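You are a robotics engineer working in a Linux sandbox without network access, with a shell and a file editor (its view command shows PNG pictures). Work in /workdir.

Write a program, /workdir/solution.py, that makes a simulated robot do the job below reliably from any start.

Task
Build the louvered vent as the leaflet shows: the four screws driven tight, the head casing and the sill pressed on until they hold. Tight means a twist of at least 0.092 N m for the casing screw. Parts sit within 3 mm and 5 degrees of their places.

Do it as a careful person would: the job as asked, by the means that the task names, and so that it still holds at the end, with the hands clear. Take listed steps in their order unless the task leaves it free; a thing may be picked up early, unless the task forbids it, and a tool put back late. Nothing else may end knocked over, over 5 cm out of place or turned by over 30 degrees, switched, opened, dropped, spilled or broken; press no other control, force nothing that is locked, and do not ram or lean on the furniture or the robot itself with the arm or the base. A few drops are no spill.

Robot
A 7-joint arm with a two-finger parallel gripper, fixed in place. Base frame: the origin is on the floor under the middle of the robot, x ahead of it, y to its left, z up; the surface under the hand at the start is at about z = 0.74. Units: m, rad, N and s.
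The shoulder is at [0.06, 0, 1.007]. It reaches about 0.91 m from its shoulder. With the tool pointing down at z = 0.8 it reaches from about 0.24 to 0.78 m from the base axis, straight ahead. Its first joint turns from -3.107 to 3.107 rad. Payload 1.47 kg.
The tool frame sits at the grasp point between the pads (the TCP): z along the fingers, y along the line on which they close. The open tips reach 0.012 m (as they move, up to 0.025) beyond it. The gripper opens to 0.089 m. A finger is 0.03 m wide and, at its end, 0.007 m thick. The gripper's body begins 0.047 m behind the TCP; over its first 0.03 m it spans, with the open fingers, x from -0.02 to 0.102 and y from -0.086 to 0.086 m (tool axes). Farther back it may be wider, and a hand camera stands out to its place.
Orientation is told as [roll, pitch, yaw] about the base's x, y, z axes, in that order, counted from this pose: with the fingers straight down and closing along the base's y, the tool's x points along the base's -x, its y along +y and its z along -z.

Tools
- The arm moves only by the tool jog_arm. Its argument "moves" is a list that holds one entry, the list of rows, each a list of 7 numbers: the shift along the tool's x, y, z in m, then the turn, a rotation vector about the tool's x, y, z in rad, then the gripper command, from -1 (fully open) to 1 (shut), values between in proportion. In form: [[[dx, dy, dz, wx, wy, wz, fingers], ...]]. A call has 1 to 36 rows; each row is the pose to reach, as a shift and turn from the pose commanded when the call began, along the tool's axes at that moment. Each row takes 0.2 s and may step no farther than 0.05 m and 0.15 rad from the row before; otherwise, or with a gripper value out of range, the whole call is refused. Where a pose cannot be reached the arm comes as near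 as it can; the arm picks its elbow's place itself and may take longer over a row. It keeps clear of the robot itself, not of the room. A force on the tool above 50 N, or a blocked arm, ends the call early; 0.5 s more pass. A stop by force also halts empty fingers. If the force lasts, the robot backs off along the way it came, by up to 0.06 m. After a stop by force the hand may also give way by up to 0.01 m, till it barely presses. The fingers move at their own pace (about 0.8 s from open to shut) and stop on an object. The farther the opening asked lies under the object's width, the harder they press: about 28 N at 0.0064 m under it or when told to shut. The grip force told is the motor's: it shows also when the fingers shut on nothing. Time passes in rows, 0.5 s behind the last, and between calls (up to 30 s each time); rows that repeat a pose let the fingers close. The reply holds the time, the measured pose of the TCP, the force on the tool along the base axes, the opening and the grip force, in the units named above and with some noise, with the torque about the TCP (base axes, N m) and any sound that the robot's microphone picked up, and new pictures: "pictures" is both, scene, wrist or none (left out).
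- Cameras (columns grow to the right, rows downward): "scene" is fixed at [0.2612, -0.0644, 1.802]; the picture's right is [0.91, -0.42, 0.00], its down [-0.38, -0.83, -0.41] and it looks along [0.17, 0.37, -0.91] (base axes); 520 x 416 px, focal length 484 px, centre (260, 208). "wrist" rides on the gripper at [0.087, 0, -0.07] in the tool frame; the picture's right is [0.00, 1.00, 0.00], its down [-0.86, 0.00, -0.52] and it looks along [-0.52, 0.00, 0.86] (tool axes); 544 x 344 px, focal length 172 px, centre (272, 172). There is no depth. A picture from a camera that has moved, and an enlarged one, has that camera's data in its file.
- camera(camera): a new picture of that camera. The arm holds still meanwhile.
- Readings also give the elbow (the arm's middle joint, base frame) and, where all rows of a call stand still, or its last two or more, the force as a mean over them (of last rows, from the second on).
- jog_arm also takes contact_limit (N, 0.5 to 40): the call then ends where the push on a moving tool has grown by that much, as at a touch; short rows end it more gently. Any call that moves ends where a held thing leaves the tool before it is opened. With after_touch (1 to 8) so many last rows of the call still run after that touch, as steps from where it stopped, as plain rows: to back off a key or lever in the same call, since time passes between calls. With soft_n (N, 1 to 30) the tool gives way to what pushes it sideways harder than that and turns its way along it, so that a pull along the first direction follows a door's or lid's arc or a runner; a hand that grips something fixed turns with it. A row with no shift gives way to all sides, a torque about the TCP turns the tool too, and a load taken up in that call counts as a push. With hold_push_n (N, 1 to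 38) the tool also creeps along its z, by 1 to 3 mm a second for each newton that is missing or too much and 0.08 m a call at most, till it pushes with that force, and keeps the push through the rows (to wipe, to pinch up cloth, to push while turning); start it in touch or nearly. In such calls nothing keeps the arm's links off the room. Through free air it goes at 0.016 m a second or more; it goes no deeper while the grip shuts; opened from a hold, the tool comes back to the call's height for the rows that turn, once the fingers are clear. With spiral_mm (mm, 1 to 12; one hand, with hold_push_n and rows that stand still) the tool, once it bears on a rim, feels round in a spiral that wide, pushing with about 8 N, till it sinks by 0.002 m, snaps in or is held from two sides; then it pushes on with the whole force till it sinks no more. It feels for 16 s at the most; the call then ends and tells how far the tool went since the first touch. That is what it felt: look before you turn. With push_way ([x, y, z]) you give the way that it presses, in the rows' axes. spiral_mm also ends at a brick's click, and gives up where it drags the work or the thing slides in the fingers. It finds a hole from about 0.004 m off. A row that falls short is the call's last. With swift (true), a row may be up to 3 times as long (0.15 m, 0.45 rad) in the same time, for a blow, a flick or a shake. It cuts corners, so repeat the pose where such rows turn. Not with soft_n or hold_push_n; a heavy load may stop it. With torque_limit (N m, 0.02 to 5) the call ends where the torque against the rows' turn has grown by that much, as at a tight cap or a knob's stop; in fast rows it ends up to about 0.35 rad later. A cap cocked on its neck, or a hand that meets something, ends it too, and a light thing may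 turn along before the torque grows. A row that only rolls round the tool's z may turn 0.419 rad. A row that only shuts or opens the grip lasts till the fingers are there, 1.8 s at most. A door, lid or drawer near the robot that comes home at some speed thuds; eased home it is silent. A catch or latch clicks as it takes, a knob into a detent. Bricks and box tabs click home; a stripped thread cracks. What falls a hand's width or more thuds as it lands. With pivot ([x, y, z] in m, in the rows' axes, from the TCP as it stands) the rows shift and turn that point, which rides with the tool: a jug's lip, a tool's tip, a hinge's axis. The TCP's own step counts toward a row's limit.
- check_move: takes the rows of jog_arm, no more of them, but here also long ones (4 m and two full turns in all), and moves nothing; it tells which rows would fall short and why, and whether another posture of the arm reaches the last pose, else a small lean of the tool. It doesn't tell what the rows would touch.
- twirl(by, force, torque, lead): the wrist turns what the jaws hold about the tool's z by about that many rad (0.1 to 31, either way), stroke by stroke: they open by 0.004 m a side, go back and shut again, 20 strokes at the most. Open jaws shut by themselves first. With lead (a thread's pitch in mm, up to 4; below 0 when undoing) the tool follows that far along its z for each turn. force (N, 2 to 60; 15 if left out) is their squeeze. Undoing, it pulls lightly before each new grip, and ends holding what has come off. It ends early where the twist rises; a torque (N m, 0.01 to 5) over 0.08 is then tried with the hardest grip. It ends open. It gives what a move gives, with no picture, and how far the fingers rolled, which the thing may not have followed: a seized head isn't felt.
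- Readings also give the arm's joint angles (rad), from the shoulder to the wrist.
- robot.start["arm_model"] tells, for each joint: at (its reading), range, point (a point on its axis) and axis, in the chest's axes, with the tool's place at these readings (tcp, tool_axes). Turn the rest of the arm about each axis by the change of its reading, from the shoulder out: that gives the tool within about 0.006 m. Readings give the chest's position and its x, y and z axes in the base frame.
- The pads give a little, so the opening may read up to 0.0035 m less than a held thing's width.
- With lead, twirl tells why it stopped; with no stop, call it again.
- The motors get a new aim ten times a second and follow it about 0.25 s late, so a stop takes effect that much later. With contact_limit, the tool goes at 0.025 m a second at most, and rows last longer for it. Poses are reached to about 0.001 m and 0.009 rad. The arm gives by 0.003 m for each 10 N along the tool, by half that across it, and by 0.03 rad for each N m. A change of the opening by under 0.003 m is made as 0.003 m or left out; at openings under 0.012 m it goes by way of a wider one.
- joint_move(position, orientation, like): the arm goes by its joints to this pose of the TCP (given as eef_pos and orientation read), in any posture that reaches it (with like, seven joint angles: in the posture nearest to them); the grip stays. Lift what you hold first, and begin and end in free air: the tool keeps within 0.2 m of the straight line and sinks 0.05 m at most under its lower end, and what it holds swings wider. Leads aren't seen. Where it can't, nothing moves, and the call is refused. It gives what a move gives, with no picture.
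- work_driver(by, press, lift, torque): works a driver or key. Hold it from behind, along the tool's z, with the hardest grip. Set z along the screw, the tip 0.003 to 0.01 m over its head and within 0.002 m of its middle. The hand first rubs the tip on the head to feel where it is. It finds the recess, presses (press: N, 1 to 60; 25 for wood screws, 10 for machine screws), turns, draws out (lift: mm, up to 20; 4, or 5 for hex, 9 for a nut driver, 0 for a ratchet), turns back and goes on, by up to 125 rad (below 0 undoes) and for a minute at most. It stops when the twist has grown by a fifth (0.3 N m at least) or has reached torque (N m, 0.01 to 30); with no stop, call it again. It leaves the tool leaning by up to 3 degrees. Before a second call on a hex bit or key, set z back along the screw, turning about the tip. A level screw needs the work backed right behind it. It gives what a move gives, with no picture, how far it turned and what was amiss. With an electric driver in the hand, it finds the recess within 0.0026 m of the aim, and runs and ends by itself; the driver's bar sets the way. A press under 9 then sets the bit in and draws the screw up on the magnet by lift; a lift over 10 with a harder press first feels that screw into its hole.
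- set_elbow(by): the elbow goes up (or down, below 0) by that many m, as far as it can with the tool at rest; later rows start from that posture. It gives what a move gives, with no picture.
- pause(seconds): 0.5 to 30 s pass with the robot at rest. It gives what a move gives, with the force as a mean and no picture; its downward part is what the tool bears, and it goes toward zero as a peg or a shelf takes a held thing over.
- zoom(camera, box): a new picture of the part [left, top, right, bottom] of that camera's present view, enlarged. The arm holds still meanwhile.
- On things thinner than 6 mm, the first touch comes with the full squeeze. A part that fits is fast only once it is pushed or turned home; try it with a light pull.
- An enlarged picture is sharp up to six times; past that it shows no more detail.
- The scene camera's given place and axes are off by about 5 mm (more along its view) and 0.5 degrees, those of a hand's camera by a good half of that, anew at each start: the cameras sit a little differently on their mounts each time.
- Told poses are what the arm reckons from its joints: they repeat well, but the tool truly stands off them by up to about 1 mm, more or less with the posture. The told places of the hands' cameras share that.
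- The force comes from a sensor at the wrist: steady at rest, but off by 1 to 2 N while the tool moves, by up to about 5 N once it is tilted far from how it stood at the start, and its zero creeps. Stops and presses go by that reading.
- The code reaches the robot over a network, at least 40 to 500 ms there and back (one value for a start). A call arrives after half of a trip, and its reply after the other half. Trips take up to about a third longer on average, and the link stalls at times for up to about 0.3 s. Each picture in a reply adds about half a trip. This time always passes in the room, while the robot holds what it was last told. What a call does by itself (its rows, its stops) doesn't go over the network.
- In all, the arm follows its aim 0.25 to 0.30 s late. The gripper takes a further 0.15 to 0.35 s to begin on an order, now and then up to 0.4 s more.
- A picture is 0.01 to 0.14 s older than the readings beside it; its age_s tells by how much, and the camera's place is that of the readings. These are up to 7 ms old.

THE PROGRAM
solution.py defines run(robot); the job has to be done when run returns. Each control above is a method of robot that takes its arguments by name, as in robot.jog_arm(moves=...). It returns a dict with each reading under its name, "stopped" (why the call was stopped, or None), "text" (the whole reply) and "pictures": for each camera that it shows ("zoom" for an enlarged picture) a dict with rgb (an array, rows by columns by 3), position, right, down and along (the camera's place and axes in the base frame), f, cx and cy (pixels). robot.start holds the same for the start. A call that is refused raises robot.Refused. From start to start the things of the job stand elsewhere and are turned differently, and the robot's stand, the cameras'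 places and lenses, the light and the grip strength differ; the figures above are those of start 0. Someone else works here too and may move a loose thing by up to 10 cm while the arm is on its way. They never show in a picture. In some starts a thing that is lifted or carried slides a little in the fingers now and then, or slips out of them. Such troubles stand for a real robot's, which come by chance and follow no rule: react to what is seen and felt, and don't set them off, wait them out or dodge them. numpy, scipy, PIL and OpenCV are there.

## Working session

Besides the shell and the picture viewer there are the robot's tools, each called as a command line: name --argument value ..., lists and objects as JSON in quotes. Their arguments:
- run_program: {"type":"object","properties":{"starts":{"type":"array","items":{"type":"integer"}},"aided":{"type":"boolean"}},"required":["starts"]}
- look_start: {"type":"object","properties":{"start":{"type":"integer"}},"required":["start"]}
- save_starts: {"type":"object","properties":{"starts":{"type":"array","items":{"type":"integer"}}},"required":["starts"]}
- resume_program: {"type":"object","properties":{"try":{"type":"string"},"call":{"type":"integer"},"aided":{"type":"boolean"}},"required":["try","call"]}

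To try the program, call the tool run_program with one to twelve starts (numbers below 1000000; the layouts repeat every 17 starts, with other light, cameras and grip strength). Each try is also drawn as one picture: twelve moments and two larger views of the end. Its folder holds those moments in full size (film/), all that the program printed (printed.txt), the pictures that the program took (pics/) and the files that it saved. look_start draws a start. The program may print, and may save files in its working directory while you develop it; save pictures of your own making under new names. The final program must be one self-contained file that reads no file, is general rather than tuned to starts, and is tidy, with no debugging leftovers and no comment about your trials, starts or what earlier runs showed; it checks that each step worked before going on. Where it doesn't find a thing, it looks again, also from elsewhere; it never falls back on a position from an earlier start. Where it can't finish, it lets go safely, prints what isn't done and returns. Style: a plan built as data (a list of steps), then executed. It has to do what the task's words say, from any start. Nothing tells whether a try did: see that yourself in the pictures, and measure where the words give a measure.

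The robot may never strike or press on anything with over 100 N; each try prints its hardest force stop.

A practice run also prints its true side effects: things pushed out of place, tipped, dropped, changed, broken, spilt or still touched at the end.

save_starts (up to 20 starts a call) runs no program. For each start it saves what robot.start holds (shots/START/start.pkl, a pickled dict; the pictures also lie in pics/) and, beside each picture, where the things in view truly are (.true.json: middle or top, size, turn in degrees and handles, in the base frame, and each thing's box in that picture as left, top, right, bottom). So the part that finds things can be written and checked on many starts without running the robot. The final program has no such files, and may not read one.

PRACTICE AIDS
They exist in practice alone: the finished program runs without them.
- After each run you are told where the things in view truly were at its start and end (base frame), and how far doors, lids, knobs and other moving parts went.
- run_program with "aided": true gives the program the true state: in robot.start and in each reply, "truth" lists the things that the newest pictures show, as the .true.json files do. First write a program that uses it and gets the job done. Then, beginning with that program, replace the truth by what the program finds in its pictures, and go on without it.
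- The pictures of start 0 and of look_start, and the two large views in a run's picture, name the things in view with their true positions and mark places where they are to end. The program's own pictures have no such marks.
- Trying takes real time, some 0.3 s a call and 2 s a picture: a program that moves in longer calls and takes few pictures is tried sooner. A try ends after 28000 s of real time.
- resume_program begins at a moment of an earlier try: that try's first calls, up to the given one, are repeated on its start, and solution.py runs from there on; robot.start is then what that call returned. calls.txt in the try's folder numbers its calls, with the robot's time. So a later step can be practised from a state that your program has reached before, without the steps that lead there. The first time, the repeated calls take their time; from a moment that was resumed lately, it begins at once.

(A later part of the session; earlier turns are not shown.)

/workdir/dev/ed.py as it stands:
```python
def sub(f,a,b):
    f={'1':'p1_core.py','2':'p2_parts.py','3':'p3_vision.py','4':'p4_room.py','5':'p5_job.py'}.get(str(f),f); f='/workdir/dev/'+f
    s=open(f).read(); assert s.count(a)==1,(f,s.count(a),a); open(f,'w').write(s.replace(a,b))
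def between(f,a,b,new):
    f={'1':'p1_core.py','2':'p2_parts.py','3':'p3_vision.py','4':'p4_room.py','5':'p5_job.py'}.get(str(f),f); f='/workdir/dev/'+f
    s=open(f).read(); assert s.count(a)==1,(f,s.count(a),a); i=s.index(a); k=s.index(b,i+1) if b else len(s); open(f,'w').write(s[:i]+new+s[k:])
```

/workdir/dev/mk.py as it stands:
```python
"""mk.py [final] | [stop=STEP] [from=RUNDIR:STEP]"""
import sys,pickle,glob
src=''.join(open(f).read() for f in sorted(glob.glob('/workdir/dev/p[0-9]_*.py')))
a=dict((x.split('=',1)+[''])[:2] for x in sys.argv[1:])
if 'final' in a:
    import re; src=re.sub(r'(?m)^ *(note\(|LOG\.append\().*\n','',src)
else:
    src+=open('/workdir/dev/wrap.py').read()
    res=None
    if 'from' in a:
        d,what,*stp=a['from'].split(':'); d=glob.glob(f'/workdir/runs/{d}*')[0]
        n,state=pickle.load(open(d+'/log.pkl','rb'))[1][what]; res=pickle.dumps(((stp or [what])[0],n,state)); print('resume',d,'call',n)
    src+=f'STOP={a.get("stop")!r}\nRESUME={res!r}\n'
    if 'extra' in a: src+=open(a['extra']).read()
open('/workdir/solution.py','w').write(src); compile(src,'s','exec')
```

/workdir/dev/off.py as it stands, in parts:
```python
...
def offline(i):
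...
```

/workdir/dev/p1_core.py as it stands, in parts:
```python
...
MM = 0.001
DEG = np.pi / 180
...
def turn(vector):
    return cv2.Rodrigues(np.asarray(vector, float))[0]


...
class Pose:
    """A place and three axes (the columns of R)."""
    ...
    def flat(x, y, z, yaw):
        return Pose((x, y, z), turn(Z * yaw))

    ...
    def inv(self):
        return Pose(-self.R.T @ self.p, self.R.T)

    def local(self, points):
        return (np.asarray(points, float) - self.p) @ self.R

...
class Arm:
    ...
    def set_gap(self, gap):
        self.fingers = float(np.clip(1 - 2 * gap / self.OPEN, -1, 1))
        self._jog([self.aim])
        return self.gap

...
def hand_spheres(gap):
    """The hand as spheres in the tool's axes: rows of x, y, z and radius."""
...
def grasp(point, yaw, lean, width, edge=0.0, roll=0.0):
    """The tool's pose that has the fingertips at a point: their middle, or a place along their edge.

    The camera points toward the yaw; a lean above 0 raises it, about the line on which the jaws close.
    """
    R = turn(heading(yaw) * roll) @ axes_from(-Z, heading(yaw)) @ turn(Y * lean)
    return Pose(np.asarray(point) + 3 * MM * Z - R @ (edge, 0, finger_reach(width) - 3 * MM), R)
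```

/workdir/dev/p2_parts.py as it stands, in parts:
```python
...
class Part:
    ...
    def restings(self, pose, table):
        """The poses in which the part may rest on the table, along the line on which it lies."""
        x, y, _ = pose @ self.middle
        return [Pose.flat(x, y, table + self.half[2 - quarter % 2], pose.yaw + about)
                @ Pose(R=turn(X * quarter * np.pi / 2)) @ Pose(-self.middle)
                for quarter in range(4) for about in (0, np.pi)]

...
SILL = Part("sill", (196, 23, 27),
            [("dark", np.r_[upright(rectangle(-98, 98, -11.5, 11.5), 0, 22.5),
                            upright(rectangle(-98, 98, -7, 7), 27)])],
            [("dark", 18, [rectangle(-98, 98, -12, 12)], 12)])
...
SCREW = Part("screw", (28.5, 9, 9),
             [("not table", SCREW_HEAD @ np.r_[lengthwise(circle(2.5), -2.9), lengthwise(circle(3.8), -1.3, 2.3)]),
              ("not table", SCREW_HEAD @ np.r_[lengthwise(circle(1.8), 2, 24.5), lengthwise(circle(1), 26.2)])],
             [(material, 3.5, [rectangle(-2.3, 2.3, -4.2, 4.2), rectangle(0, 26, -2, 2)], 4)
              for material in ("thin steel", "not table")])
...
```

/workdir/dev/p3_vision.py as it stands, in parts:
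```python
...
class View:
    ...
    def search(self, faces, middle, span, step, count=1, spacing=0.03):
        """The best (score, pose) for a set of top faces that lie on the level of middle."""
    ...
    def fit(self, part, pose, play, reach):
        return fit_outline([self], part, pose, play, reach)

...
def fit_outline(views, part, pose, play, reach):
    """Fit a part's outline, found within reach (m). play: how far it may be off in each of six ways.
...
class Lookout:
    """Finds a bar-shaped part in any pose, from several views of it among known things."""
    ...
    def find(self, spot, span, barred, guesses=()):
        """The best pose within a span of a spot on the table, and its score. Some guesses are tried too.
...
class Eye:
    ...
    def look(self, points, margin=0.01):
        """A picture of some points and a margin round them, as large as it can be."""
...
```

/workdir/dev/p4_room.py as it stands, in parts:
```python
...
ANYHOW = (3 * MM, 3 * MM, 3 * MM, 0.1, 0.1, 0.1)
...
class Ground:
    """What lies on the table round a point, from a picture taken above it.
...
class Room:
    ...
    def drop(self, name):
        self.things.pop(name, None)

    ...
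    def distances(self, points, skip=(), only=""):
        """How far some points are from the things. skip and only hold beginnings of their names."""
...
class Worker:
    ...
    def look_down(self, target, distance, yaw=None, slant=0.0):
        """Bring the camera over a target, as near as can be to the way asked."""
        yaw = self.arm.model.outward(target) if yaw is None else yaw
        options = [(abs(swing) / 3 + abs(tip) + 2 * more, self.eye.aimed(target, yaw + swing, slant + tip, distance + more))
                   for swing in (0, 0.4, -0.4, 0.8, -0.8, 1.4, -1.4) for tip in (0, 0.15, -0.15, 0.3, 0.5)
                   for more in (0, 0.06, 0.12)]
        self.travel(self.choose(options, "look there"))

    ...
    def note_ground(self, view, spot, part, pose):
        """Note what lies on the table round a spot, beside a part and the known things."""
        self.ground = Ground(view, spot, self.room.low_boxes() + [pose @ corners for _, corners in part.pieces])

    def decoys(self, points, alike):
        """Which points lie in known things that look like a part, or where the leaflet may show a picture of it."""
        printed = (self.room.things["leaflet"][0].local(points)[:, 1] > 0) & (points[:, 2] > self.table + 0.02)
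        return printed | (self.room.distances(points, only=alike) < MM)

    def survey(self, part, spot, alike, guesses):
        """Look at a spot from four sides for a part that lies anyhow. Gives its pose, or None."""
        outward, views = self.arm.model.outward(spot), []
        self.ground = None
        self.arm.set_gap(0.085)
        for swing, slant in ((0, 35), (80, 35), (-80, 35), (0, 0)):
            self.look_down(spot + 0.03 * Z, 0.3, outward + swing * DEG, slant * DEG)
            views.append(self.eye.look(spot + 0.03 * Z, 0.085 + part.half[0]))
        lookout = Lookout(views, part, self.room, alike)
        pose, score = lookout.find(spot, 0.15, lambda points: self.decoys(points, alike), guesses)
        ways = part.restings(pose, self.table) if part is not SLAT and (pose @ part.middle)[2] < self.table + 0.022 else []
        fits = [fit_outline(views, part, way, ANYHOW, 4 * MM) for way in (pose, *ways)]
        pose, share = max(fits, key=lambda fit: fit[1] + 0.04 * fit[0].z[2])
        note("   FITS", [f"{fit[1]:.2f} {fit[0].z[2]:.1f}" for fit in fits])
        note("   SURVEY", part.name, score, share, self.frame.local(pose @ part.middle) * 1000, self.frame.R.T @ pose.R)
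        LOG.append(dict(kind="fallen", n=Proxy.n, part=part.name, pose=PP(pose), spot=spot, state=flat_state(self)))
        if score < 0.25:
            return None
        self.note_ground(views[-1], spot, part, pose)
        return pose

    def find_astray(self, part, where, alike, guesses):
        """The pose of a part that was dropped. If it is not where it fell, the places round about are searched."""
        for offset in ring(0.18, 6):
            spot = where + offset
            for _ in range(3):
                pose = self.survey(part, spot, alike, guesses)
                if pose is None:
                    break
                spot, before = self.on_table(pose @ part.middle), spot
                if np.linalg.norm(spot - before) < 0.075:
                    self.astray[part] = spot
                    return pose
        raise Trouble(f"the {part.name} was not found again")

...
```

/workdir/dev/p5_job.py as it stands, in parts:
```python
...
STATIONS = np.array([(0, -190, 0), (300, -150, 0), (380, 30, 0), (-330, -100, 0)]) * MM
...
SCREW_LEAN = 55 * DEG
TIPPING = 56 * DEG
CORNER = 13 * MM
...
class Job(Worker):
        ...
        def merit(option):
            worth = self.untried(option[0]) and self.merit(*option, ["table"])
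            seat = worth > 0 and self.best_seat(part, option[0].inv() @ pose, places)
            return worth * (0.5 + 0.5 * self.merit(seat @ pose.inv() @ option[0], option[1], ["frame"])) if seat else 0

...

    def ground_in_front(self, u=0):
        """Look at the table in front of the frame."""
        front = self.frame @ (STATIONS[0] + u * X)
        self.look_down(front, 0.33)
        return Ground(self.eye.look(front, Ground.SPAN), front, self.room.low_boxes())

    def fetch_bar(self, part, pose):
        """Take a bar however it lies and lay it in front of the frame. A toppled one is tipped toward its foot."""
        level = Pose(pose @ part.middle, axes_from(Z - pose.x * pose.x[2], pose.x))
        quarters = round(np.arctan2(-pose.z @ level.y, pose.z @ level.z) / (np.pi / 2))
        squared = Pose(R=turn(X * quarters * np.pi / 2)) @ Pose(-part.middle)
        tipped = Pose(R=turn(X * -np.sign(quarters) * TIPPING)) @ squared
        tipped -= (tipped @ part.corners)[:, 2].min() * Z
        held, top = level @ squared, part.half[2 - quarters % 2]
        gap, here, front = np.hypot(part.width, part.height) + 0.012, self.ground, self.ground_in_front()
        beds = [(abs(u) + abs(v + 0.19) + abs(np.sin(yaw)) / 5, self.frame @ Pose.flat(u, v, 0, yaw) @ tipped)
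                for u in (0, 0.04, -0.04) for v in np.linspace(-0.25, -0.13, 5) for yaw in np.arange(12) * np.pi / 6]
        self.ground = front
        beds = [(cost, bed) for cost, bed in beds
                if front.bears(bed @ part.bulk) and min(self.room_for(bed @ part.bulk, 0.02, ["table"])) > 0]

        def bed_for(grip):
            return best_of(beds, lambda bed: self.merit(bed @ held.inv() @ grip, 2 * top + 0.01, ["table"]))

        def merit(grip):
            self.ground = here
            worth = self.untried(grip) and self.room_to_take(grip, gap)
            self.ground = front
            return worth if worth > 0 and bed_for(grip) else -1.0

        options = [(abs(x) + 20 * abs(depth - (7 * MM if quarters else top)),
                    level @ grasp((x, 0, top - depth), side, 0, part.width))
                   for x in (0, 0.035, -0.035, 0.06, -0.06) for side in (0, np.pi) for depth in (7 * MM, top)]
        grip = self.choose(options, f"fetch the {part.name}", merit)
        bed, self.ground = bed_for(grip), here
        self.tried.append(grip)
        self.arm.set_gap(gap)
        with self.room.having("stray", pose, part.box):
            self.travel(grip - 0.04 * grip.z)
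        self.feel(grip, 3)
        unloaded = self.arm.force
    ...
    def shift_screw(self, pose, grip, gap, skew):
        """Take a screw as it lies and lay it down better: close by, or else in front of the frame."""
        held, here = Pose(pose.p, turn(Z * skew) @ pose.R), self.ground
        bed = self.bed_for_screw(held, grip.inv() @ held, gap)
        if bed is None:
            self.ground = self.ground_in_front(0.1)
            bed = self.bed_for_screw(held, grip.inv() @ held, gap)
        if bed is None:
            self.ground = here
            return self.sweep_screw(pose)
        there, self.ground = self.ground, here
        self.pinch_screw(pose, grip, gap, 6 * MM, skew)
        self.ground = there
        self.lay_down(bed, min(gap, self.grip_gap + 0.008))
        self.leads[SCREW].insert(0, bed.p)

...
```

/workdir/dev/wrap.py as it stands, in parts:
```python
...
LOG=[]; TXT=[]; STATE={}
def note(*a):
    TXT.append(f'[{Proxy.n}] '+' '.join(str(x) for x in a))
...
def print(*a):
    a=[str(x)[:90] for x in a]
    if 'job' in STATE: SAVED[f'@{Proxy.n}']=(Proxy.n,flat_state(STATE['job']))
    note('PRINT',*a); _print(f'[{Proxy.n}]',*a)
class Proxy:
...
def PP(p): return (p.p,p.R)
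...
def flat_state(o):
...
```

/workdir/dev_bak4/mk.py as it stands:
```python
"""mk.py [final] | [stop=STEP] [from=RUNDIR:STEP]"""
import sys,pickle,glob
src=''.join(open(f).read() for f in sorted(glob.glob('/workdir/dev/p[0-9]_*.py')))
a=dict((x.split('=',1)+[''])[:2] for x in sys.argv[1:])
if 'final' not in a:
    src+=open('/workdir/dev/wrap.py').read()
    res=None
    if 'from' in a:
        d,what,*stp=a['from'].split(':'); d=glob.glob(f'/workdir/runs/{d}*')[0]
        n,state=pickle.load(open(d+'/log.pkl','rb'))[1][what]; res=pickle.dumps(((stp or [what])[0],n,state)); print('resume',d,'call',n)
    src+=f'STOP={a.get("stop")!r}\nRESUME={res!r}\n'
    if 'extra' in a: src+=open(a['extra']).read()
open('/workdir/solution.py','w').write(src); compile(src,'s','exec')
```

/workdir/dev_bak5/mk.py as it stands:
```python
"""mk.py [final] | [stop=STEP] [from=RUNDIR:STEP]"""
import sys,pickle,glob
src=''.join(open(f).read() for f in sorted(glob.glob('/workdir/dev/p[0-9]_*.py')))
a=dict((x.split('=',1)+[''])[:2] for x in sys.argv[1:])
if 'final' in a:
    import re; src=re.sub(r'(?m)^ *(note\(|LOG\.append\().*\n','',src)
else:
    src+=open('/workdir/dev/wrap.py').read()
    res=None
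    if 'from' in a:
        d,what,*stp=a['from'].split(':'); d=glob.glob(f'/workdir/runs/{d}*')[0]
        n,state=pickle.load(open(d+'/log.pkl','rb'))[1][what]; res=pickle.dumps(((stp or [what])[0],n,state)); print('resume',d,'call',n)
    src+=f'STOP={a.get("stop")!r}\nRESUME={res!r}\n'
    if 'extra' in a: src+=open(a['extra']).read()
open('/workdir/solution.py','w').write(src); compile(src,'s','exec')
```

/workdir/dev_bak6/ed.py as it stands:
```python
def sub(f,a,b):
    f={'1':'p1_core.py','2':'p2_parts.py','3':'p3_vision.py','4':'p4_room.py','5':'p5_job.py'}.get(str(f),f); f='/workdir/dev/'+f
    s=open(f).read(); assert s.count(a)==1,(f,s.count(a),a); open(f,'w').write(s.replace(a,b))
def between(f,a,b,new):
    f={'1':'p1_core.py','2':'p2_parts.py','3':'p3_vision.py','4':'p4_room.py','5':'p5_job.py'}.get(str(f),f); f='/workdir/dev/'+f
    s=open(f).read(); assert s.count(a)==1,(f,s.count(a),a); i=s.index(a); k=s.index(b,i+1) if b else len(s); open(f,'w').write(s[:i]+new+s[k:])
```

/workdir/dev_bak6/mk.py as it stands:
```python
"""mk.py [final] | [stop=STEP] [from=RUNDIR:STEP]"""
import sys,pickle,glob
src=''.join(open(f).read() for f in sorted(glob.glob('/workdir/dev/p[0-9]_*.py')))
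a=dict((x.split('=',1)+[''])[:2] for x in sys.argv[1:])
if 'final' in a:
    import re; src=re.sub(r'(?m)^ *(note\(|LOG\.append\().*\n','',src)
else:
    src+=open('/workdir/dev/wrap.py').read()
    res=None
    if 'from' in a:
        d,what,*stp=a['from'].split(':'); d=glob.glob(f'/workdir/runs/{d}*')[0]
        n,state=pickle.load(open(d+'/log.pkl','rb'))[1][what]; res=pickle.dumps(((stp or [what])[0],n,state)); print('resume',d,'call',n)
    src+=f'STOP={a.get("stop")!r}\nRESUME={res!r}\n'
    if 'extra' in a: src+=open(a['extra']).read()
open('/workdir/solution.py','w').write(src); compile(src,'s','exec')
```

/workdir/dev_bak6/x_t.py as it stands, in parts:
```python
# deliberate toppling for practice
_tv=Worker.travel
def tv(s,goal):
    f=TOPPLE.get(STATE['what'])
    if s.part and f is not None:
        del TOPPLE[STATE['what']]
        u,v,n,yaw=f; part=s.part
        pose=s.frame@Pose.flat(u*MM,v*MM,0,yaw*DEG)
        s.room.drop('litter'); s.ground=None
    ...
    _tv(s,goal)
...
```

resume_program --try "066_start61" --call 534 --aided true

```text
start 61: the program ran to its end; ended at 1230 s after 137 calls; force stops 0; side effects: none; picture: runs/077_start61/film.png
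truly, at the start (base frame, m): louver slat middle [0.126, 0.479, 0.774], turned 45.0 degrees; louver slat middle [0.146, 0.499, 0.774], turned 45.0 degrees; louver slat middle [0.166, 0.519, 0.774], turned 45.0 degrees; louver slat middle [0.185, 0.539, 0.774], turned 45.0 degrees; louver slat middle [0.205, 0.559, 0.774], turned 45.0 degrees; louver slat middle [0.225, 0.578, 0.774], turned 45.0 degrees; louver slat middle [0.245, 0.598, 0.774], turned 45.0 degrees; louver slat middle [0.265, 0.618, 0.774], turned 45.0 degrees; louver slat middle [0.284, 0.638, 0.774], turned 45.0 degrees; side casing middle [0.333, 0.217, 0.746], turned -48.0 degrees; side casing middle [0.36, 0.293, 0.746], turned -39.0 degrees; head casing middle [0.551, 0.13, 0.755], turned -66.0 degrees; dark sill middle [0.629, 0.05, 0.753], turned -49.0 degrees; casing screw middle [0.609, 0.256, 0.743], turned 42.0 degrees; casing screw middle [0.541, -0.053, 0.743], turned -178.0 degrees; electric cross screwdriver middle [0.758, 0.249, 0.899], turned -65.0 degrees
truly, at the end (base frame, m): louver slat middle [0.384, 0.472, 0.767], turned -45.0 degrees; louver slat middle [0.542, 0.314, 0.767], turned -45.0 degrees; louver slat middle [0.522, 0.333, 0.767], turned -45.0 degrees; louver slat middle [0.502, 0.353, 0.767], turned -45.0 degrees; louver slat middle [0.482, 0.373, 0.767], turned -45.0 degrees; louver slat middle [0.463, 0.393, 0.767], turned -45.0 degrees; louver slat middle [0.443, 0.413, 0.767], turned -45.0 degrees; louver slat middle [0.423, 0.432, 0.767], turned -45.0 degrees; louver slat middle [0.404, 0.453, 0.767], turned -45.0 degrees; side casing middle [0.41, 0.341, 0.796], turned -45.0 degrees; side casing middle [0.515, 0.445, 0.796], turned -45.0 degrees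; head casing middle [0.551, 0.13, 0.755], turned -66.0 degrees; dark sill middle [0.338, 0.267, 0.751], turned 45.0 degrees; casing screw middle [0.336, 0.415, 0.793], turned 29.0 degrees; casing screw middle [0.485, 0.266, 0.793], turned 14.0 degrees; vent frame middle [0.463, 0.393, 0.769], turned -45.0 degrees
truly, parts that move: way bar (green end pushed in: it drives in; red: o slides from -5 (shut) to 5 (open) mm: 5 at the start, 5 to 5 on the way, 5 at the end
[561] sill: toppled on purpose
[577] sill: no way to fetch the sill
[593] sill: no way to fetch the sill
[609] sill: no way to fetch the sill
[625] sill: no way to fetch the sill
[639] sill: no way to fetch the sill
[654] sill: no way to fetch the sill
[669] sill: no way to fetch the sill
[671] Not done: sill, head casing, stand clear
```

```bash
cd /workdir/dev; cat off.py | head -40; grep -E "FITS|SURVEY|TRUE" /workdir/runs/077*/log.txt | cut -c1-250 | head -8
```

```text
__name__='x'; exec(open('/workdir/dev/lg.py').read())
from data import load
import pickle
def offline(i):
    T,p,R,am=load(i,'T'); T=list(T.values())
    start=pickle.load(open(glob.glob(f'/workdir/shots/{i}/start.pkl')[0],'rb'))
    class Rb: pass
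    rb=Rb(); rb.start=start
    j=Job(rb); j.frame=Pose(p,R); j.T=T
    j.eye.calibrate=lambda s,f:(f,0); j.settle_frame()
    j.rack=j.frame@Pose.flat(-0.3,-0.065,0,0); j.room.put("rack", j.rack, *RACK_BOXES); [j.room.put(f"slat {s}", j.slot_pose(s), SLAT.box) for s in range(9)]
    D=[t for t in T if 'electric' in t['name']]
    j.D=D
    return j
if len(sys.argv)>1 and sys.argv[1]=='show':
    for i in range(17):
        j=offline(i); print(i,[(np.round(j.frame.local(t['centre'])*1000),round((t['yaw']-np.degrees(j.frame.yaw))%360)) for t in j.T if 'driver' in t['name']],j.frame.local(j.arm.model.shoulder)*1000)
DRV={0:(262,97,21),3:(238,60,0),14:(260,42,0)}
def with_driver(i):
    j=offline(i)
    if j.D:
        t=j.D[0]; yaw=np.radians(t['yaw']); c=np.array(t['centre'])+0.003*heading(yaw)
    else:
        u,v,a=DRV[i]; c=j.frame@(u*MM,v*MM,0); yaw=j.frame.yaw+a*DEG
    j.driver=Pose.flat(c[0],c[1],j.table+DRIVER_FOOT,yaw); foot=j.on_table(c); stand=Pose.flat(*foot,yaw)
    j.room.put("stand", stand, (-55, 139, -35, 35, 0, 70)); j.room.put("hand driver", stand@Pose((0.081,0,0)), (-18, 18, -18, 18, 0, 198))
    j.room.put("driver", j.driver, (-22, 22, -22, 22, 60, 221)); j.room.drop("unseen")
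    return j
[575]    FITS ['0.92 -0.1', '0.44 1.0', '0.44 1.0', '0.92 -0.1', '0.99 0.0', '0.77 -1.0', '0.77 -1.0', '0.99 0.0', '0.92 -0.1']
[575]    SURVEY sill 1.184198406846695 0.9878093154676147 [   0.7 -177.2   10.1] [[-1. -0.  0.]
[575] TRUE [(array([   1., -178.,    9.]), 45.0, 90)] [0. 1. 0.]
[591]    FITS ['0.99 0.0', '0.42 1.0', '0.42 1.0', '0.99 0.0', '0.86 -0.0', '0.76 -1.0', '0.77 -1.0', '0.86 -0.0', '0.99 0.0']
[591]    SURVEY sill 1.1872936374416536 0.9942604066374979 [   0.6 -177.5    9.5] [[-1. -0.  0.]
[591] TRUE [(array([   1., -178.,    9.]), 45.0, 90)] [0. 1. 0.]
[607]    FITS ['0.93 0.0', '0.47 1.0', '0.47 1.0', '0.93 -0.0', '0.96 0.0', '0.74 -1.0', '0.74 -1.0', '0.96 0.0', '0.93 -0.0']
[607]    SURVEY sill 1.1692294778476617 0.9626920512572114 [   0.3 -177.4   10. ] [[-1. -0.  0.]
```

```bash
cd /workdir/dev; cat > t61.py <<'EOF'
import sys; sys.argv=['x']
exec(open('/workdir/dev/off.py').read())
j=offline(10); j.room.drop('unseen'); j.room.drop('litter')
part=SILL
for T in (50,53,56):
  for depth in (5,7,9):
    squared = Pose(R=turn(X * np.pi / 2)) @ Pose(-part.middle)
    tipped = Pose(R=turn(X * -T*DEG)) @ squared
    tipped -= (tipped @ part.corners)[:, 2].min() * Z
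    top=part.half[1]
    g=grasp((0,0,top-depth*MM),0,0,part.width)
    tool=tipped@squared.inv()@g
    h=hand_spheres(0.033); z=(tool@h[:,:3])[:,2]-h[:,3]
    print(T,depth,np.round(np.sort(z)[:12:2]*1000,1), h[np.argmin(z)]*1000)
    print([round(j.merit(j.frame@Pose.flat(0,-0.19,0,y*np.pi/6)@tool,0.033,['table']),2) for y in range(12)])
EOF
python3 t61.py
```

```text
50 5 [ 5.2  5.8  5.8  5.8  9.7 10.5] [ -4.  -25.5  13.9   4. ]
[np.float64(-1.23), np.float64(-0.27), 1.0, 1.0, np.float64(0.75), -1.0, -1.0, -1.0, np.float64(0.78), 1.0, 1.0, np.float64(-0.22)]
50 7 [3.9 4.5 4.5 4.5 8.4 9.2] [ -4.  -25.5  13.9   4. ]
[np.float64(-1.08), np.float64(-0.31), 1.0, 1.0, np.float64(0.75), -1.0, -1.0, -1.0, np.float64(0.78), 1.0, 1.0, np.float64(-0.25)]
50 9 [2.7 3.2 3.2 3.2 7.1 7.9] [ -4.  -25.5  13.9   4. ]
[np.float64(-0.93), np.float64(-0.32), 1.0, 1.0, np.float64(0.75), -1.0, -1.0, -1.0, np.float64(0.78), 1.0, 1.0, np.float64(-0.25)]
53 5 [3.7 4.6 4.6 4.6 5.4 7.9] [ -4.  -25.5  13.9   4. ]
[np.float64(-1.3), np.float64(-0.86), np.float64(0.92), 1.0, np.float64(0.76), -1.0, -1.0, -1.0, np.float64(0.8), 1.0, 1.0, np.float64(-0.79)]
53 7 [2.5 3.4 3.4 3.4 4.2 6.7] [ -4.  -25.5  13.9   4. ]
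[np.float64(-1.14), np.float64(-0.84), np.float64(0.86), 1.0, np.float64(0.77), -1.0, -1.0, -1.0, np.float64(0.8), 1.0, 1.0, np.float64(-0.75)]
53 9 [1.2 2.2 2.2 2.2 3.  5.5] [ -4.  -25.5  13.9   4. ]
[np.float64(-1.22), np.float64(-0.76), np.float64(0.81), 1.0, np.float64(0.77), -1.0, -1.0, -1.0, np.float64(0.8), 1.0, 1.0, np.float64(-0.66)]
56 5 [0.4 2.1 3.5 3.5 3.5 6. ] [ -7.  -57.6 -45.   12. ]
[np.float64(-1.58), np.float64(-1.21), np.float64(0.4), 1.0, np.float64(0.78), -1.0, -1.0, -1.0, np.float64(0.82), 1.0, 1.0, np.float64(-1.11)]
56 7 [-0.8  1.   2.4  2.4  2.4  4.9] [ -7.  -57.6 -45.   12. ]
[np.float64(-1.69), np.float64(-1.13), np.float64(0.34), 1.0, np.float64(0.78), -1.0, -1.0, -1.0, np.float64(0.82), 1.0, 1.0, np.float64(-1.13)]
56 9 [-1.9 -0.2  1.3  1.3  1.3  3.7] [ -7.  -57.6 -45.   12. ]
[np.float64(-1.6), np.float64(-1.22), np.float64(0.29), 1.0, np.float64(0.79), -1.0, -1.0, -1.0, np.float64(0.82), 1.0, 1.0, np.float64(-1.22)]
```

```bash
cd /workdir/dev; cat > e_.py <<'EOF'
from ed import *
sub(5,'TIPPING = 56 * DEG','TIPPING = 55 * DEG')
between(5,'    def ground_in_front(','    def fetch_bar(','''    def ground_in_front(self, part, pose, u=0):
        """Look at the table in front of the frame, as it will be once a part has been taken up."""
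        front = self.frame @ (STATIONS[0] + u * X)
        self.look_down(front, 0.33)
        self.note_ground(self.eye.look(front, Ground.SPAN), front, part, pose)
        return self.ground

''')
sub(5,'''        gap, here, front = np.hypot(part.width, part.height) + 0.012, self.ground, self.ground_in_front()
''','''        gap, here, front = np.hypot(part.width, part.height) + 0.012, self.ground, self.ground_in_front(part, pose)
''')
sub(5,'''        self.ground = front
        beds = [(cost''','''        beds = [(cost''')
sub(5,'self.ground = self.ground_in_front(0.1)','self.ground_in_front(SCREW, pose, 0.1)')
sub(5,'(7 * MM if quarters else top)','(6 * MM if quarters else top)')
sub(5,'for depth in (7 * MM, top)]','for depth in (6 * MM, top)]')
EOF
python3 e_.py; python3 mk.py "from=066_start61:set the sill on:sill" "stop=head casing" extra=x_t.py
```

```text
resume /workdir/runs/066_start61 call 534
```

resume_program --try "066_start61" --call 534 --aided true

```text
start 61: the program ran to its end; ended at 1107 s after 95 calls; force stops 0; side effects: none; picture: runs/078_start61/film.png
truly, at the start (base frame, m): louver slat middle [0.126, 0.479, 0.774], turned 45.0 degrees; louver slat middle [0.146, 0.499, 0.774], turned 45.0 degrees; louver slat middle [0.166, 0.519, 0.774], turned 45.0 degrees; louver slat middle [0.185, 0.539, 0.774], turned 45.0 degrees; louver slat middle [0.205, 0.559, 0.774], turned 45.0 degrees; louver slat middle [0.225, 0.578, 0.774], turned 45.0 degrees; louver slat middle [0.245, 0.598, 0.774], turned 45.0 degrees; louver slat middle [0.265, 0.618, 0.774], turned 45.0 degrees; louver slat middle [0.284, 0.638, 0.774], turned 45.0 degrees; side casing middle [0.333, 0.217, 0.746], turned -48.0 degrees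; side casing middle [0.36, 0.293, 0.746], turned -39.0 degrees; head casing middle [0.551, 0.13, 0.755], turned -66.0 degrees; dark sill middle [0.629, 0.05, 0.753], turned -49.0 degrees; casing screw middle [0.609, 0.256, 0.743], turned 42.0 degrees; casing screw middle [0.541, -0.053, 0.743], turned -178.0 degrees; electric cross screwdriver middle [0.758, 0.249, 0.899], turned -65.0 degrees
truly, at the end (base frame, m): louver slat middle [0.384, 0.472, 0.767], turned -45.0 degrees; louver slat middle [0.542, 0.313, 0.767], turned -45.0 degrees; louver slat middle [0.523, 0.333, 0.767], turned -45.0 degrees; louver slat middle [0.503, 0.353, 0.767], turned -45.0 degrees; louver slat middle [0.483, 0.372, 0.767], turned -45.0 degrees; louver slat middle [0.464, 0.393, 0.767], turned -45.0 degrees; louver slat middle [0.444, 0.412, 0.767], turned -45.0 degrees; louver slat middle [0.423, 0.432, 0.767], turned -45.0 degrees; louver slat middle [0.404, 0.452, 0.767], turned -45.0 degrees; side casing middle [0.411, 0.341, 0.796], turned -45.0 degrees; side casing middle [0.516, 0.445, 0.796], turned -45.0 degrees; head casing middle [0.551, 0.13, 0.755], turned -66.0 degrees; dark sill middle [0.353, 0.503, 0.804], turned 135.0 degrees; casing screw middle [0.442, 0.519, 0.793], turned 1.0 degrees; casing screw middle [0.337, 0.415, 0.793], turned 29.0 degrees; casing screw middle [0.485, 0.266, 0.793], turned 14.0 degrees
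truly, parts that move: way bar (green end pushed in: it drives in; red: o slides from -5 (shut) to 5 (open) mm: 5 at the start, 5 to 5 on the way, 5 at the end
[561] sill: toppled on purpose
[629] exit
```

```bash
cd /workdir/dev; sed -i "s/^TOPPLE=.*/TOPPLE={'sill':(60,-170,-1,30),'head casing':(0,-190,1,0)}/" x_t.py; python3 mk.py "from=066_start61:set the sill on:sill" extra=x_t.py
```

```text
resume /workdir/runs/066_start61 call 534
```

resume_program --try "066_start61" --call 534 --aided true

```text
start 61: the program ran to its end; ended at 1330 s after 208 calls; force stops 0; side effects: none; picture: runs/079_start61/film.png
truly, at the start (base frame, m): louver slat middle [0.126, 0.479, 0.774], turned 45.0 degrees; louver slat middle [0.146, 0.499, 0.774], turned 45.0 degrees; louver slat middle [0.166, 0.519, 0.774], turned 45.0 degrees; louver slat middle [0.185, 0.539, 0.774], turned 45.0 degrees; louver slat middle [0.205, 0.559, 0.774], turned 45.0 degrees; louver slat middle [0.225, 0.578, 0.774], turned 45.0 degrees; louver slat middle [0.245, 0.598, 0.774], turned 45.0 degrees; louver slat middle [0.265, 0.618, 0.774], turned 45.0 degrees; louver slat middle [0.284, 0.638, 0.774], turned 45.0 degrees; side casing middle [0.333, 0.217, 0.746], turned -48.0 degrees; side casing middle [0.36, 0.293, 0.746], turned -39.0 degrees; head casing middle [0.551, 0.13, 0.755], turned -66.0 degrees; dark sill middle [0.629, 0.05, 0.753], turned -49.0 degrees; casing screw middle [0.609, 0.256, 0.743], turned 42.0 degrees; casing screw middle [0.541, -0.053, 0.743], turned -178.0 degrees; electric cross screwdriver middle [0.758, 0.249, 0.899], turned -65.0 degrees
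truly, at the end (base frame, m): louver slat middle [0.384, 0.473, 0.767], turned -45.0 degrees; louver slat middle [0.542, 0.314, 0.767], turned -45.0 degrees; louver slat middle [0.522, 0.334, 0.767], turned -45.0 degrees; louver slat middle [0.503, 0.354, 0.767], turned -45.0 degrees; louver slat middle [0.483, 0.373, 0.767], turned -45.0 degrees; louver slat middle [0.464, 0.394, 0.767], turned -45.0 degrees; louver slat middle [0.443, 0.413, 0.767], turned -45.0 degrees; louver slat middle [0.423, 0.433, 0.767], turned -45.0 degrees; louver slat middle [0.404, 0.453, 0.767], turned -45.0 degrees; side casing middle [0.411, 0.341, 0.796], turned -45.0 degrees; side casing middle [0.515, 0.446, 0.796], turned -45.0 degrees; head casing middle [0.58, 0.276, 0.805], turned -45.0 degrees; dark sill middle [0.353, 0.503, 0.804], turned -45.0 degrees; casing screw middle [0.337, 0.415, 0.793], turned 29.0 degrees; casing screw middle [0.59, 0.371, 0.793], turned -107.0 degrees; vent frame middle [0.463, 0.393, 0.769], turned -45.0 degrees
truly, parts that move: way bar (green end pushed in: it drives in; red: o slides from -5 (shut) to 5 (open) mm: 5 at the start, 5 to 5 on the way, 5 at the end
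[560] sill: toppled on purpose
[650] head casing: toppled on purpose
[694] head casing: no way to fetch the head casing
[704] head casing: the arm was stopped on its way: fell short
[741] The vent is built.
```

```bash
cd /workdir/dev; grep -E "FITS|TRUE|PRINT|shut|press" /workdir/runs/079*/log.txt | cut -c1-200 | head -40
```

```text
[547]    shut sill True 22.8 tool z [   0.   -0. -100.]
[548]    TRUTH shut sill d(tool) [ 1.2 -0.6  1.6] tilt 0 exp 0 dyaw 1 gap 22.8
[560] PRINT sill: toppled on purpose
[575]    FITS ['0.76 -0.9', '0.62 0.9', '0.62 0.9', '0.78 -0.0', '0.53 0.5', '0.76 -0.9', '0.76 -0.9', '0.53 0.5', '0.78 -0.0']
[575] TRUE [(array([  54., -162.,    9.]), -106.0, 90)] [-0.5  0.9 -0. ]
[581]    shut sill True 26.8 tool z [   0.   -0. -100.]
[582]    TRUTH shut sill d(tool) [-1.1  0.9  1.1] tilt 90 exp 90 dyaw 0 gap 26.8
[600]    FITS ['0.99 1.0', '0.95 1.0', '0.95 1.0', '0.49 -0.0', '0.44 -0.0', '0.60 -1.0', '0.60 -1.0', '0.44 -0.0', '0.49 -0.0']
[600] TRUE [(array([  -1., -238.,   11.]), -135.0, 0)] [-0.  0.  1.]
[606]    shut sill True 22.8 tool z [   0.    0. -100.]
[607]    TRUTH shut sill d(tool) [0.5 1.3 1.7] tilt 0 exp 0 dyaw 0 gap 22.8
[622] press 0.46714605218078387 True -0.0009296903772055831
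[636]    shut head casing True 41.2 tool z [  -0.   -0. -100.]
[637]    TRUTH shut head casing d(tool) [-1.7 -0.1  2.3] tilt 0 exp 0 dyaw 0 gap 41.2
[650] PRINT head casing: toppled on purpose
[664]    FITS ['0.00 0.1']
[664] TRUE [(array([  -1., -192.,   13.]), -135.0, 0)] [-1.  -0.2  0.1]
[677]    FITS ['0.02 0.0']
[677] TRUE [(array([  -1., -192.,   13.]), -135.0, 0)] [ 0.9 -0.4  0. ]
[692]    FITS ['0.01 0.0']
[692] TRUE [(array([  -1., -192.,   13.]), -135.0, 0)] [ 1. -0.  0.]
[694] PRINT head casing: no way to fetch the head casing
[704] PRINT head casing: the arm was stopped on its way: fell short
[717]    shut head casing True 41.2 tool z [   0.    0. -100.]
[718]    TRUTH shut head casing d(tool) [-1.   1.5  2.4] tilt 0 exp 0 dyaw 0 gap 41.2
[738] press 0.47321867498345377 True -0.0007296903772056051
[741] PRINT The vent is built.
```

```bash
cd /workdir/dev; grep -A3 -E "SURVEY head" /workdir/runs/079*/log.txt | cut -c1-200 | head -12; sed -n '/^def fit_outline/,/^class Eye/p' p3_vision.py; sed -n '/^class Lookout/,$p' p3_vision.py | head -80
```

```text
[664]    SURVEY head casing 1.0960548773028496 0.002263336416022932 [  69.2 -271.6  126.6] [[-0.   0.2 -1. ]
 [-0.2 -1.  -0.2]
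 [-1.   0.2  0.1]]
[664] TRUE [(array([  -1., -192.,   13.]), -135.0, 0)] [-1.  -0.2  0.1]
--
[677]    SURVEY head casing 0.9770199051763494 0.023846093146899162 [ -70.1 -316.3  154.7] [[-0.2  0.4  0.9]
 [-0.4  0.8 -0.4]
 [-0.9 -0.5  0. ]]
[677] TRUE [(array([  -1., -192.,   13.]), -135.0, 0)] [ 0.9 -0.4  0. ]
--
[692]    SURVEY head casing 0.8187551239706958 0.006157085763292203 [ -95.2 -380.5  131.6] [[ 0.  -0.   1. ]
 [ 0.5  0.8 -0. ]
def fit_outline(views, part, pose, play, reach):
    """Fit a part's outline, found within reach (m). play: how far it may be off in each of six ways.

    The outline may show a little swollen or shrunk. Gives the pose, and the share that was found
    of those stretches of the outline that tell the worst seen way.
    """
    play = np.array(play, float)
    free = np.flatnonzero(play)
    amounts, start = np.zeros(len(free) + 1), pose

    def posed(amounts):
        change = np.zeros(6)
        change[free] = amounts[:-1] * play[free]
        return nudge(start, change)

    def misses(amounts):
        trial = posed(amounts)
        pixels = np.vstack([view.project(trial @ points) for view, (points, *_) in found])
        return (((pixels - targets) * normals).sum(1) + 0.5 * amounts[-1]) * scale / slack

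    for within in (reach, 0.7 * reach, 0.4 * reach, 0.2 * reach, 0):
        found = [(view, edges) for view in views for edges in view.edges(part, pose, within)]
        if not found:
            return start, 0.0
        _, normals, targets, scale, falls = map(np.concatenate, zip(*(edges for _, edges in found)))
        slack = np.maximum(np.maximum(0.3 * within, 0.3 * MM), 0.7 * scale)
        weight = np.clip(falls / 0.3 - 0.3, 0, 1)
        amounts = least_squares(lambda a: np.r_[misses(a) * weight, a], amounts, loss="cauchy").x
        pose = posed(amounts)
    met = (np.abs(misses(amounts)) < 2.5) & (falls > 0.2)
    telling = [((misses(amounts + 0.01 * way) - misses(amounts)) / 0.01) ** 2 for way in np.eye(len(amounts))[:-1]]
    return pose, min(say @ met / (say.sum() + 1) for say in telling)


class Lookout:
    """Finds a bar-shaped part in any pose, from several views of it among known things."""

    WAYS = 8

    def __init__(self, views, part, room, alike):
        """alike: how the names of the known things of the part's colour begin."""
        self.views, self.part, self.maps = views, part, []
        for view in views:
            view.depth = room.depths(view, "")
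            twins = cv2.dilate(np.uint8(room.depths(view, alike) < view.depth + MM), np.ones((5, 5), np.uint8))
            self.maps.append(self._evidence(view, twins))
            view.open *= 1 - twins
        self.spots, self.axes, self.areas = [], [], []
        for axis in range(3):
            ticks = [np.linspace(-half, half, 3 + 2 * int(half / 0.007))[1::2] for half in part.half]
            ticks[axis] = [part.half[axis]]
            face = np.stack(np.meshgrid(*ticks), -1).reshape(-1, 3)
            self.spots += list(face)
            self.axes += [axis] * len(face)
            self.areas += [part.half.prod() / part.half[axis] / len(face)] * len(face)
        self.spots, self.areas = np.float32(self.spots), np.float32(self.areas) / sum(self.areas)
        rim = [(part.half * (np.roll((along, side, -side), axis)), np.eye(3)[axis]) for axis in range(3) for side in (1, -1)
               for along in np.linspace(-1, 1, 1 + 2 * int(part.half[axis] / 0.006))[1::2]]
        self.rim, self.runs = np.float32(rim).transpose(1, 0, 2)

    def _evidence(self, view, twins):
        """How much each pixel speaks for the part, and how near it is to an unexplained edge of each direction."""
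        like = np.clip(3 * sum(view.likeness(material) for material, _ in self.part.pieces) - 0.3, 0, 1)
        bends = np.abs(cv2.Laplacian(1 / view.depth, -1))
        due = cv2.dilate(np.uint8(bends > 2e-3), np.ones((5, 5), np.uint8))
        slopes = [np.int16(100 * cv2.Sobel(view.tones, -1, *order)) for order in ((1, 0), (0, 1))]
        edges = cv2.Canny(*slopes, 20, 40, L2gradient=True) > 0
        plain = 1 - cv2.dilate(np.uint8(edges), np.ones((7, 7), np.uint8))
        steps = cv2.dilate(np.uint8(bends > 0.05), np.ones((3, 3), np.uint8))
        gain = 2 * like - 2 + np.where(twins, steps * plain, 1)
        edges &= (due == 0) & (cv2.dilate(like, np.ones((5, 5), np.uint8)) > 0.5)
        across, down = (np.float32(slope) for slope in slopes)
        angle = np.arctan2((2 * across * down).sum(-1), (across ** 2 - down ** 2).sum(-1))
        near = []
        for way in range(self.WAYS):
            along = edges & (np.cos(angle - 2 * np.pi * way / self.WAYS) < -0.8)
            near.append(np.exp(-cv2.distanceTransform(np.uint8(~along), cv2.DIST_L2, 3) / 4) * view.open)
        return np.float32(gain * view.open), np.vstack(near)

    def scores(self, centres, turns):
        """How well each of many poses of the part's middle accounts for the pictures."""
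        total = 0
        for view, (gain, near) in zip(self.views, self.maps):
            eye = np.einsum("pi,pij->pj", view.camera.p - centres, turns)
            into = (view.camera.R.T @ turns).transpose(0, 2, 1)

            def shown(points):
                local = points * np.sign(eye)[:, None] @ into + view.camera.local(centres)[:, None]
                pixels = view.centre + view.f * local[..., :2] / local[..., 2:]
                return local, pixels, local[..., 2] < view.sample(view.depth, pixels) + 3 * MM

            local, pixels, seen = shown(self.spots)
            facing = np.abs(eye / np.linalg.norm(eye, axis=1, keepdims=True))[:, self.axes]
            total += (view.sample(gain, pixels) * seen * facing * (0.3 / local[..., 2]) ** 2) @ self.areas
            local, pixels, seen = shown(self.rim)
            runs = self.runs @ into
            runs = runs[..., :2] - runs[..., 2:] * local[..., :2] / local[..., 2:]
            ways = np.round(np.arctan2(runs[..., 1], runs[..., 0]) / np.pi * self.WAYS) % self.WAYS
            pixels[..., 1] += ways * len(gain)
            total += (view.sample(near, pixels) * seen * np.linalg.norm(runs, axis=-1)).mean(1)
        return total / len(self.views)

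    def find(self, spot, span, barred, guesses=()):
        """The best pose within a span of a spot on the table, and its score. Some guesses are tried too.

        barred tells at which of some places the part's middle cannot be.
        """
        random = np.random.default_rng()
        centres = spot + random.uniform((-span, -span, 0), (span, span, 0.09), (30000, 3))
        turns = Rotation.from_quat(random.normal(size=(30000, 4))).as_matrix()
        best = np.argsort(barred(centres) - self.scores(centres, turns))[:500]
        centres = np.array([*centres[best], *(pose @ self.part.middle for pose in guesses)])
        turns = np.array([*turns[best], *(pose.R for pose in guesses)])
        arms = np.linalg.norm(self.part.half * (1 - np.eye(3)), axis=1)
        for count, step in zip(np.geomspace(len(centres), 8, 45).astype(int), np.geomspace(0.015, 0.0005, 45)):
            change = random.normal(size=(len(centres), 16, 6)) * (random.random((len(centres), 16, 6)) < 0.6) * step
            change[:, 0] = 0
            spins = Rotation.from_rotvec(change[..., 3:].reshape(-1, 3) / arms).as_matrix().reshape(-1, 16, 3, 3)
            centres, turns = centres[:, None] + change[..., :3], turns[:, None] @ spins
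            places = centres.reshape(-1, 3)
            scores = (self.scores(places, turns.reshape(-1, 3, 3)) - barred(places)).reshape(-1, 16)
            rows = np.argsort(-scores.max(1))[:count]
            centres, turns = centres[rows, scores[rows].argmax(1)], turns[rows, scores[rows].argmax(1)]
        return Pose(centres[0], turns[0]) @ Pose(-self.part.middle), scores.max()


class Eye:
class Lookout:
    """Finds a bar-shaped part in any pose, from several views of it among known things."""

    WAYS = 8

    def __init__(self, views, part, room, alike):
        """alike: how the names of the known things of the part's colour begin."""
        self.views, self.part, self.maps = views, part, []
        for view in views:
            view.depth = room.depths(view, "")
            twins = cv2.dilate(np.uint8(room.depths(view, alike) < view.depth + MM), np.ones((5, 5), np.uint8))
            self.maps.append(self._evidence(view, twins))
            view.open *= 1 - twins
        self.spots, self.axes, self.areas = [], [], []
        for axis in range(3):
            ticks = [np.linspace(-half, half, 3 + 2 * int(half / 0.007))[1::2] for half in part.half]
            ticks[axis] = [part.half[axis]]
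            face = np.stack(np.meshgrid(*ticks), -1).reshape(-1, 3)
            self.spots += list(face)
            self.axes += [axis] * len(face)
            self.areas += [part.half.prod() / part.half[axis] / len(face)] * len(face)
        self.spots, self.areas = np.float32(self.spots), np.float32(self.areas) / sum(self.areas)
        rim = [(part.half * (np.roll((along, side, -side), axis)), np.eye(3)[axis]) for axis in range(3) for side in (1, -1)
               for along in np.linspace(-1, 1, 1 + 2 * int(part.half[axis] / 0.006))[1::2]]
        self.rim, self.runs = np.float32(rim).transpose(1, 0, 2)

    def _evidence(self, view, twins):
        """How much each pixel speaks for the part, and how near it is to an unexplained edge of each direction."""
        like = np.clip(3 * sum(view.likeness(material) for material, _ in self.part.pieces) - 0.3, 0, 1)
        bends = np.abs(cv2.Laplacian(1 / view.depth, -1))
        due = cv2.dilate(np.uint8(bends > 2e-3), np.ones((5, 5), np.uint8))
        slopes = [np.int16(100 * cv2.Sobel(view.tones, -1, *order)) for order in ((1, 0), (0, 1))]
        edges = cv2.Canny(*slopes, 20, 40, L2gradient=True) > 0
        plain = 1 - cv2.dilate(np.uint8(edges), np.ones((7, 7), np.uint8))
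        steps = cv2.dilate(np.uint8(bends > 0.05), np.ones((3, 3), np.uint8))
        gain = 2 * like - 2 + np.where(twins, steps * plain, 1)
        edges &= (due == 0) & (cv2.dilate(like, np.ones((5, 5), np.uint8)) > 0.5)
        across, down = (np.float32(slope) for slope in slopes)
        angle = np.arctan2((2 * across * down).sum(-1), (across ** 2 - down ** 2).sum(-1))
        near = []
        for way in range(self.WAYS):
            along = edges & (np.cos(angle - 2 * np.pi * way / self.WAYS) < -0.8)
            near.append(np.exp(-cv2.distanceTransform(np.uint8(~along), cv2.DIST_L2, 3) / 4) * view.open)
        return np.float32(gain * view.open), np.vstack(near)

    def scores(self, centres, turns):
        """How well each of many poses of the part's middle accounts for the pictures."""
        total = 0
        for view, (gain, near) in zip(self.views, self.maps):
            eye = np.einsum("pi,pij->pj", view.camera.p - centres, turns)
            into = (view.camera.R.T @ turns).transpose(0, 2, 1)

            def shown(points):
                local = points * np.sign(eye)[:, None] @ into + view.camera.local(centres)[:, None]
                pixels = view.centre + view.f * local[..., :2] / local[..., 2:]
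                return local, pixels, local[..., 2] < view.sample(view.depth, pixels) + 3 * MM

            local, pixels, seen = shown(self.spots)
            facing = np.abs(eye / np.linalg.norm(eye, axis=1, keepdims=True))[:, self.axes]
            total += (view.sample(gain, pixels) * seen * facing * (0.3 / local[..., 2]) ** 2) @ self.areas
            local, pixels, seen = shown(self.rim)
            runs = self.runs @ into
            runs = runs[..., :2] - runs[..., 2:] * local[..., :2] / local[..., 2:]
            ways = np.round(np.arctan2(runs[..., 1], runs[..., 0]) / np.pi * self.WAYS) % self.WAYS
            pixels[..., 1] += ways * len(gain)
            total += (view.sample(near, pixels) * seen * np.linalg.norm(runs, axis=-1)).mean(1)
        return total / len(self.views)

    def find(self, spot, span, barred, guesses=()):
        """The best pose within a span of a spot on the table, and its score. Some guesses are tried too.

        barred tells at which of some places the part's middle cannot be.
        """
        random = np.random.default_rng()
        centres = spot + random.uniform((-span, -span, 0), (span, span, 0.09), (30000, 3))
        turns = Rotation.from_quat(random.normal(size=(30000, 4))).as_matrix()
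        best = np.argsort(barred(centres) - self.scores(centres, turns))[:500]
        centres = np.array([*centres[best], *(pose @ self.part.middle for pose in guesses)])
        turns = np.array([*turns[best], *(pose.R for pose in guesses)])
        arms = np.linalg.norm(self.part.half * (1 - np.eye(3)), axis=1)
```

```bash
cd /workdir/dev; cat > e_.py <<'EOF'
from ed import *
between(4,'    def decoys(self, points, alike):','    def find_astray(','''    def decoys(self, points, alike):
        """Which points lie in mid-air, in known things that look like a part, or where the leaflet may show it."""
        heights = points[:, 2] - self.table
        printed = (self.room.things["leaflet"][0].local(points)[:, 1] > 0) & (heights > 0.02)
        return printed | (heights > 0.1) | (self.room.distances(points, only=alike) < MM)

    def survey(self, part, spot, alike, guesses):
        """Look at a spot from four sides for a part that lies anyhow. Gives its pose, or None."""
        outward, views = self.arm.model.outward(spot), []
        self.ground = None
        self.arm.set_gap(0.085)
        for swing, slant in ((0, 35), (80, 35), (-80, 35), (0, 0)):
            self.look_down(spot + 0.03 * Z, 0.3, outward + swing * DEG, slant * DEG)
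            views.append(self.eye.look(spot + 0.03 * Z, 0.085 + part.half[0]))
        ways = [flat for _, flat in views[-1].search(part.faces, spot, 0.2, 3 * MM)] if part.faces else []
        ways = [flat for flat in ways if not self.decoys((flat @ part.middle)[None], "frame")]
        lookout = Lookout(views, part, self.room, alike)
        pose, score = lookout.find(spot, 0.15, lambda points: self.decoys(points, alike), guesses)
        if part.faces and (pose @ part.middle)[2] < self.table + 0.022:
            ways += part.restings(pose, self.table)
        fits = [fit_outline(views, part, way, ANYHOW, 4 * MM) for way in (pose, *ways)]
        pose, share = max(fits, key=lambda fit: fit[1] + 0.04 * fit[0].z[2])
        note("   FITS", [f"{fit[1]:.2f} {fit[0].z[2]:.1f}" for fit in fits])
        note("   SURVEY", part.name, score, share, self.frame.local(pose @ part.middle) * 1000, self.frame.R.T @ pose.R)
        LOG.append(dict(kind="fallen", n=Proxy.n, part=part.name, pose=PP(pose), spot=spot, state=flat_state(self)))
        if score < 0.25 or part.faces and share < 0.1:
            return None
        self.note_ground(views[-1], spot, part, pose)
        return pose

''')
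EOF
python3 e_.py; grep -h "SURVEY" /workdir/runs/0[5-7]*/log.txt | awk '{print $3,$4,$5,$6}' | grep -v ^slat | cut -c1-60 | sort | uniq | awk '{printf "%s; ", $0}' | sed -E 's/([0-9]\.[0-9]{2})[0-9]+/\1/g' | cut -c1-1500; grep -n "def search" -A32 p3_vision.py; python3 mk.py "from=066_start61:set the sill on:sill" extra=x_t.py
```

```text
head casing 0.81 0.00; head casing 0.97 0.02; head casing 1.05 0.91; head casing 1.09 0.00; sill 0.60 0.27 [-93.; sill 0.63 0.40 [-93.7; sill 0.72 0.39 [-113.4; sill 0.72 0.63 [-112.4; sill 1.02 0.77 [; sill 1.04 0.99 [; sill 1.06 0.99 [; sill 1.08 0.86 [; sill 1.16 0.96 [; sill 1.17 0.99 [; sill 1.17 0.99 [; sill 1.17 0.98 [; sill 1.18 0.99 [; sill 1.18 0.99 [; sill 1.18 0.98 [; sill 1.18 0.99 [; 
99:    def search(self, faces, middle, span, step, count=1, spacing=0.03):
100-        """The best (score, pose) for a set of top faces that lie on the level of middle."""
101-        flats = [self._flat_likeness(material, middle + height * MM * Z, span, step)
102-                 for material, height, _, _ in faces]
103-        points = self.flatten(self.tones, middle, span, step)[1]
104-        radius = max(np.linalg.norm(np.vstack(outlines), axis=1).max() + margin * MM
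105-                     for _, _, outlines, margin in faces)
106-        half = int(radius / step) + 2
107-        best, best_yaw = np.full(flats[0].shape, -9.0), np.zeros(flats[0].shape)
108-        for yaw in np.linspace(0, 2 * np.pi, int(np.clip(3 * radius / step, 36, 120)), endpoint=False):
109-            score = 0
110-            for flat, (_, _, outlines, margin) in zip(flats, faces):
111-                inside = np.zeros((2 * half + 1, 2 * half + 1), np.uint8)
112-                for outline in outlines:
113-                    corners = outline @ turn(Z * yaw)[:2, :2].T / step + half
114-                    cv2.fillPoly(inside, [np.int32(corners * 16 + 0.5)], 1, shift=4)
115-                around = (cv2.distanceTransform(1 - inside, cv2.DIST_L2, 3) <= margin * MM / step) & (inside == 0)
116-                score = score + cv2.filter2D(flat, -1, np.float32(inside / inside.sum() - around / around.sum()),
117-                                             borderType=cv2.BORDER_CONSTANT) / len(faces)
118-            best_yaw[score > best] = yaw
119-            best = np.maximum(best, score)
120-        found = []
121-        for _ in range(count):
122-            cell = np.unravel_index(best.argmax(), best.shape)
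123-            found.append((best[cell], Pose.flat(*points[cell], best_yaw[cell])))
124-            best[np.linalg.norm(points - points[cell], axis=-1) < spacing] = -9
125-        return found
126-
127-    def _outline(self, part, pose):
128-        """For each piece and hole: its material, points on its outline, and the way out of the material."""
129-        rims = [(*piece, 1) for piece in part.pieces] + [(*hole, -1) for hole in part.holes]
130-        pixels = [self.project(pose @ corners) for _, corners, _ in rims]
131-        hulls = [cv2.convexHull(np.float32(p), returnPoints=False).ravel() for p in pixels]
resume /workdir/runs/066_start61 call 534
```

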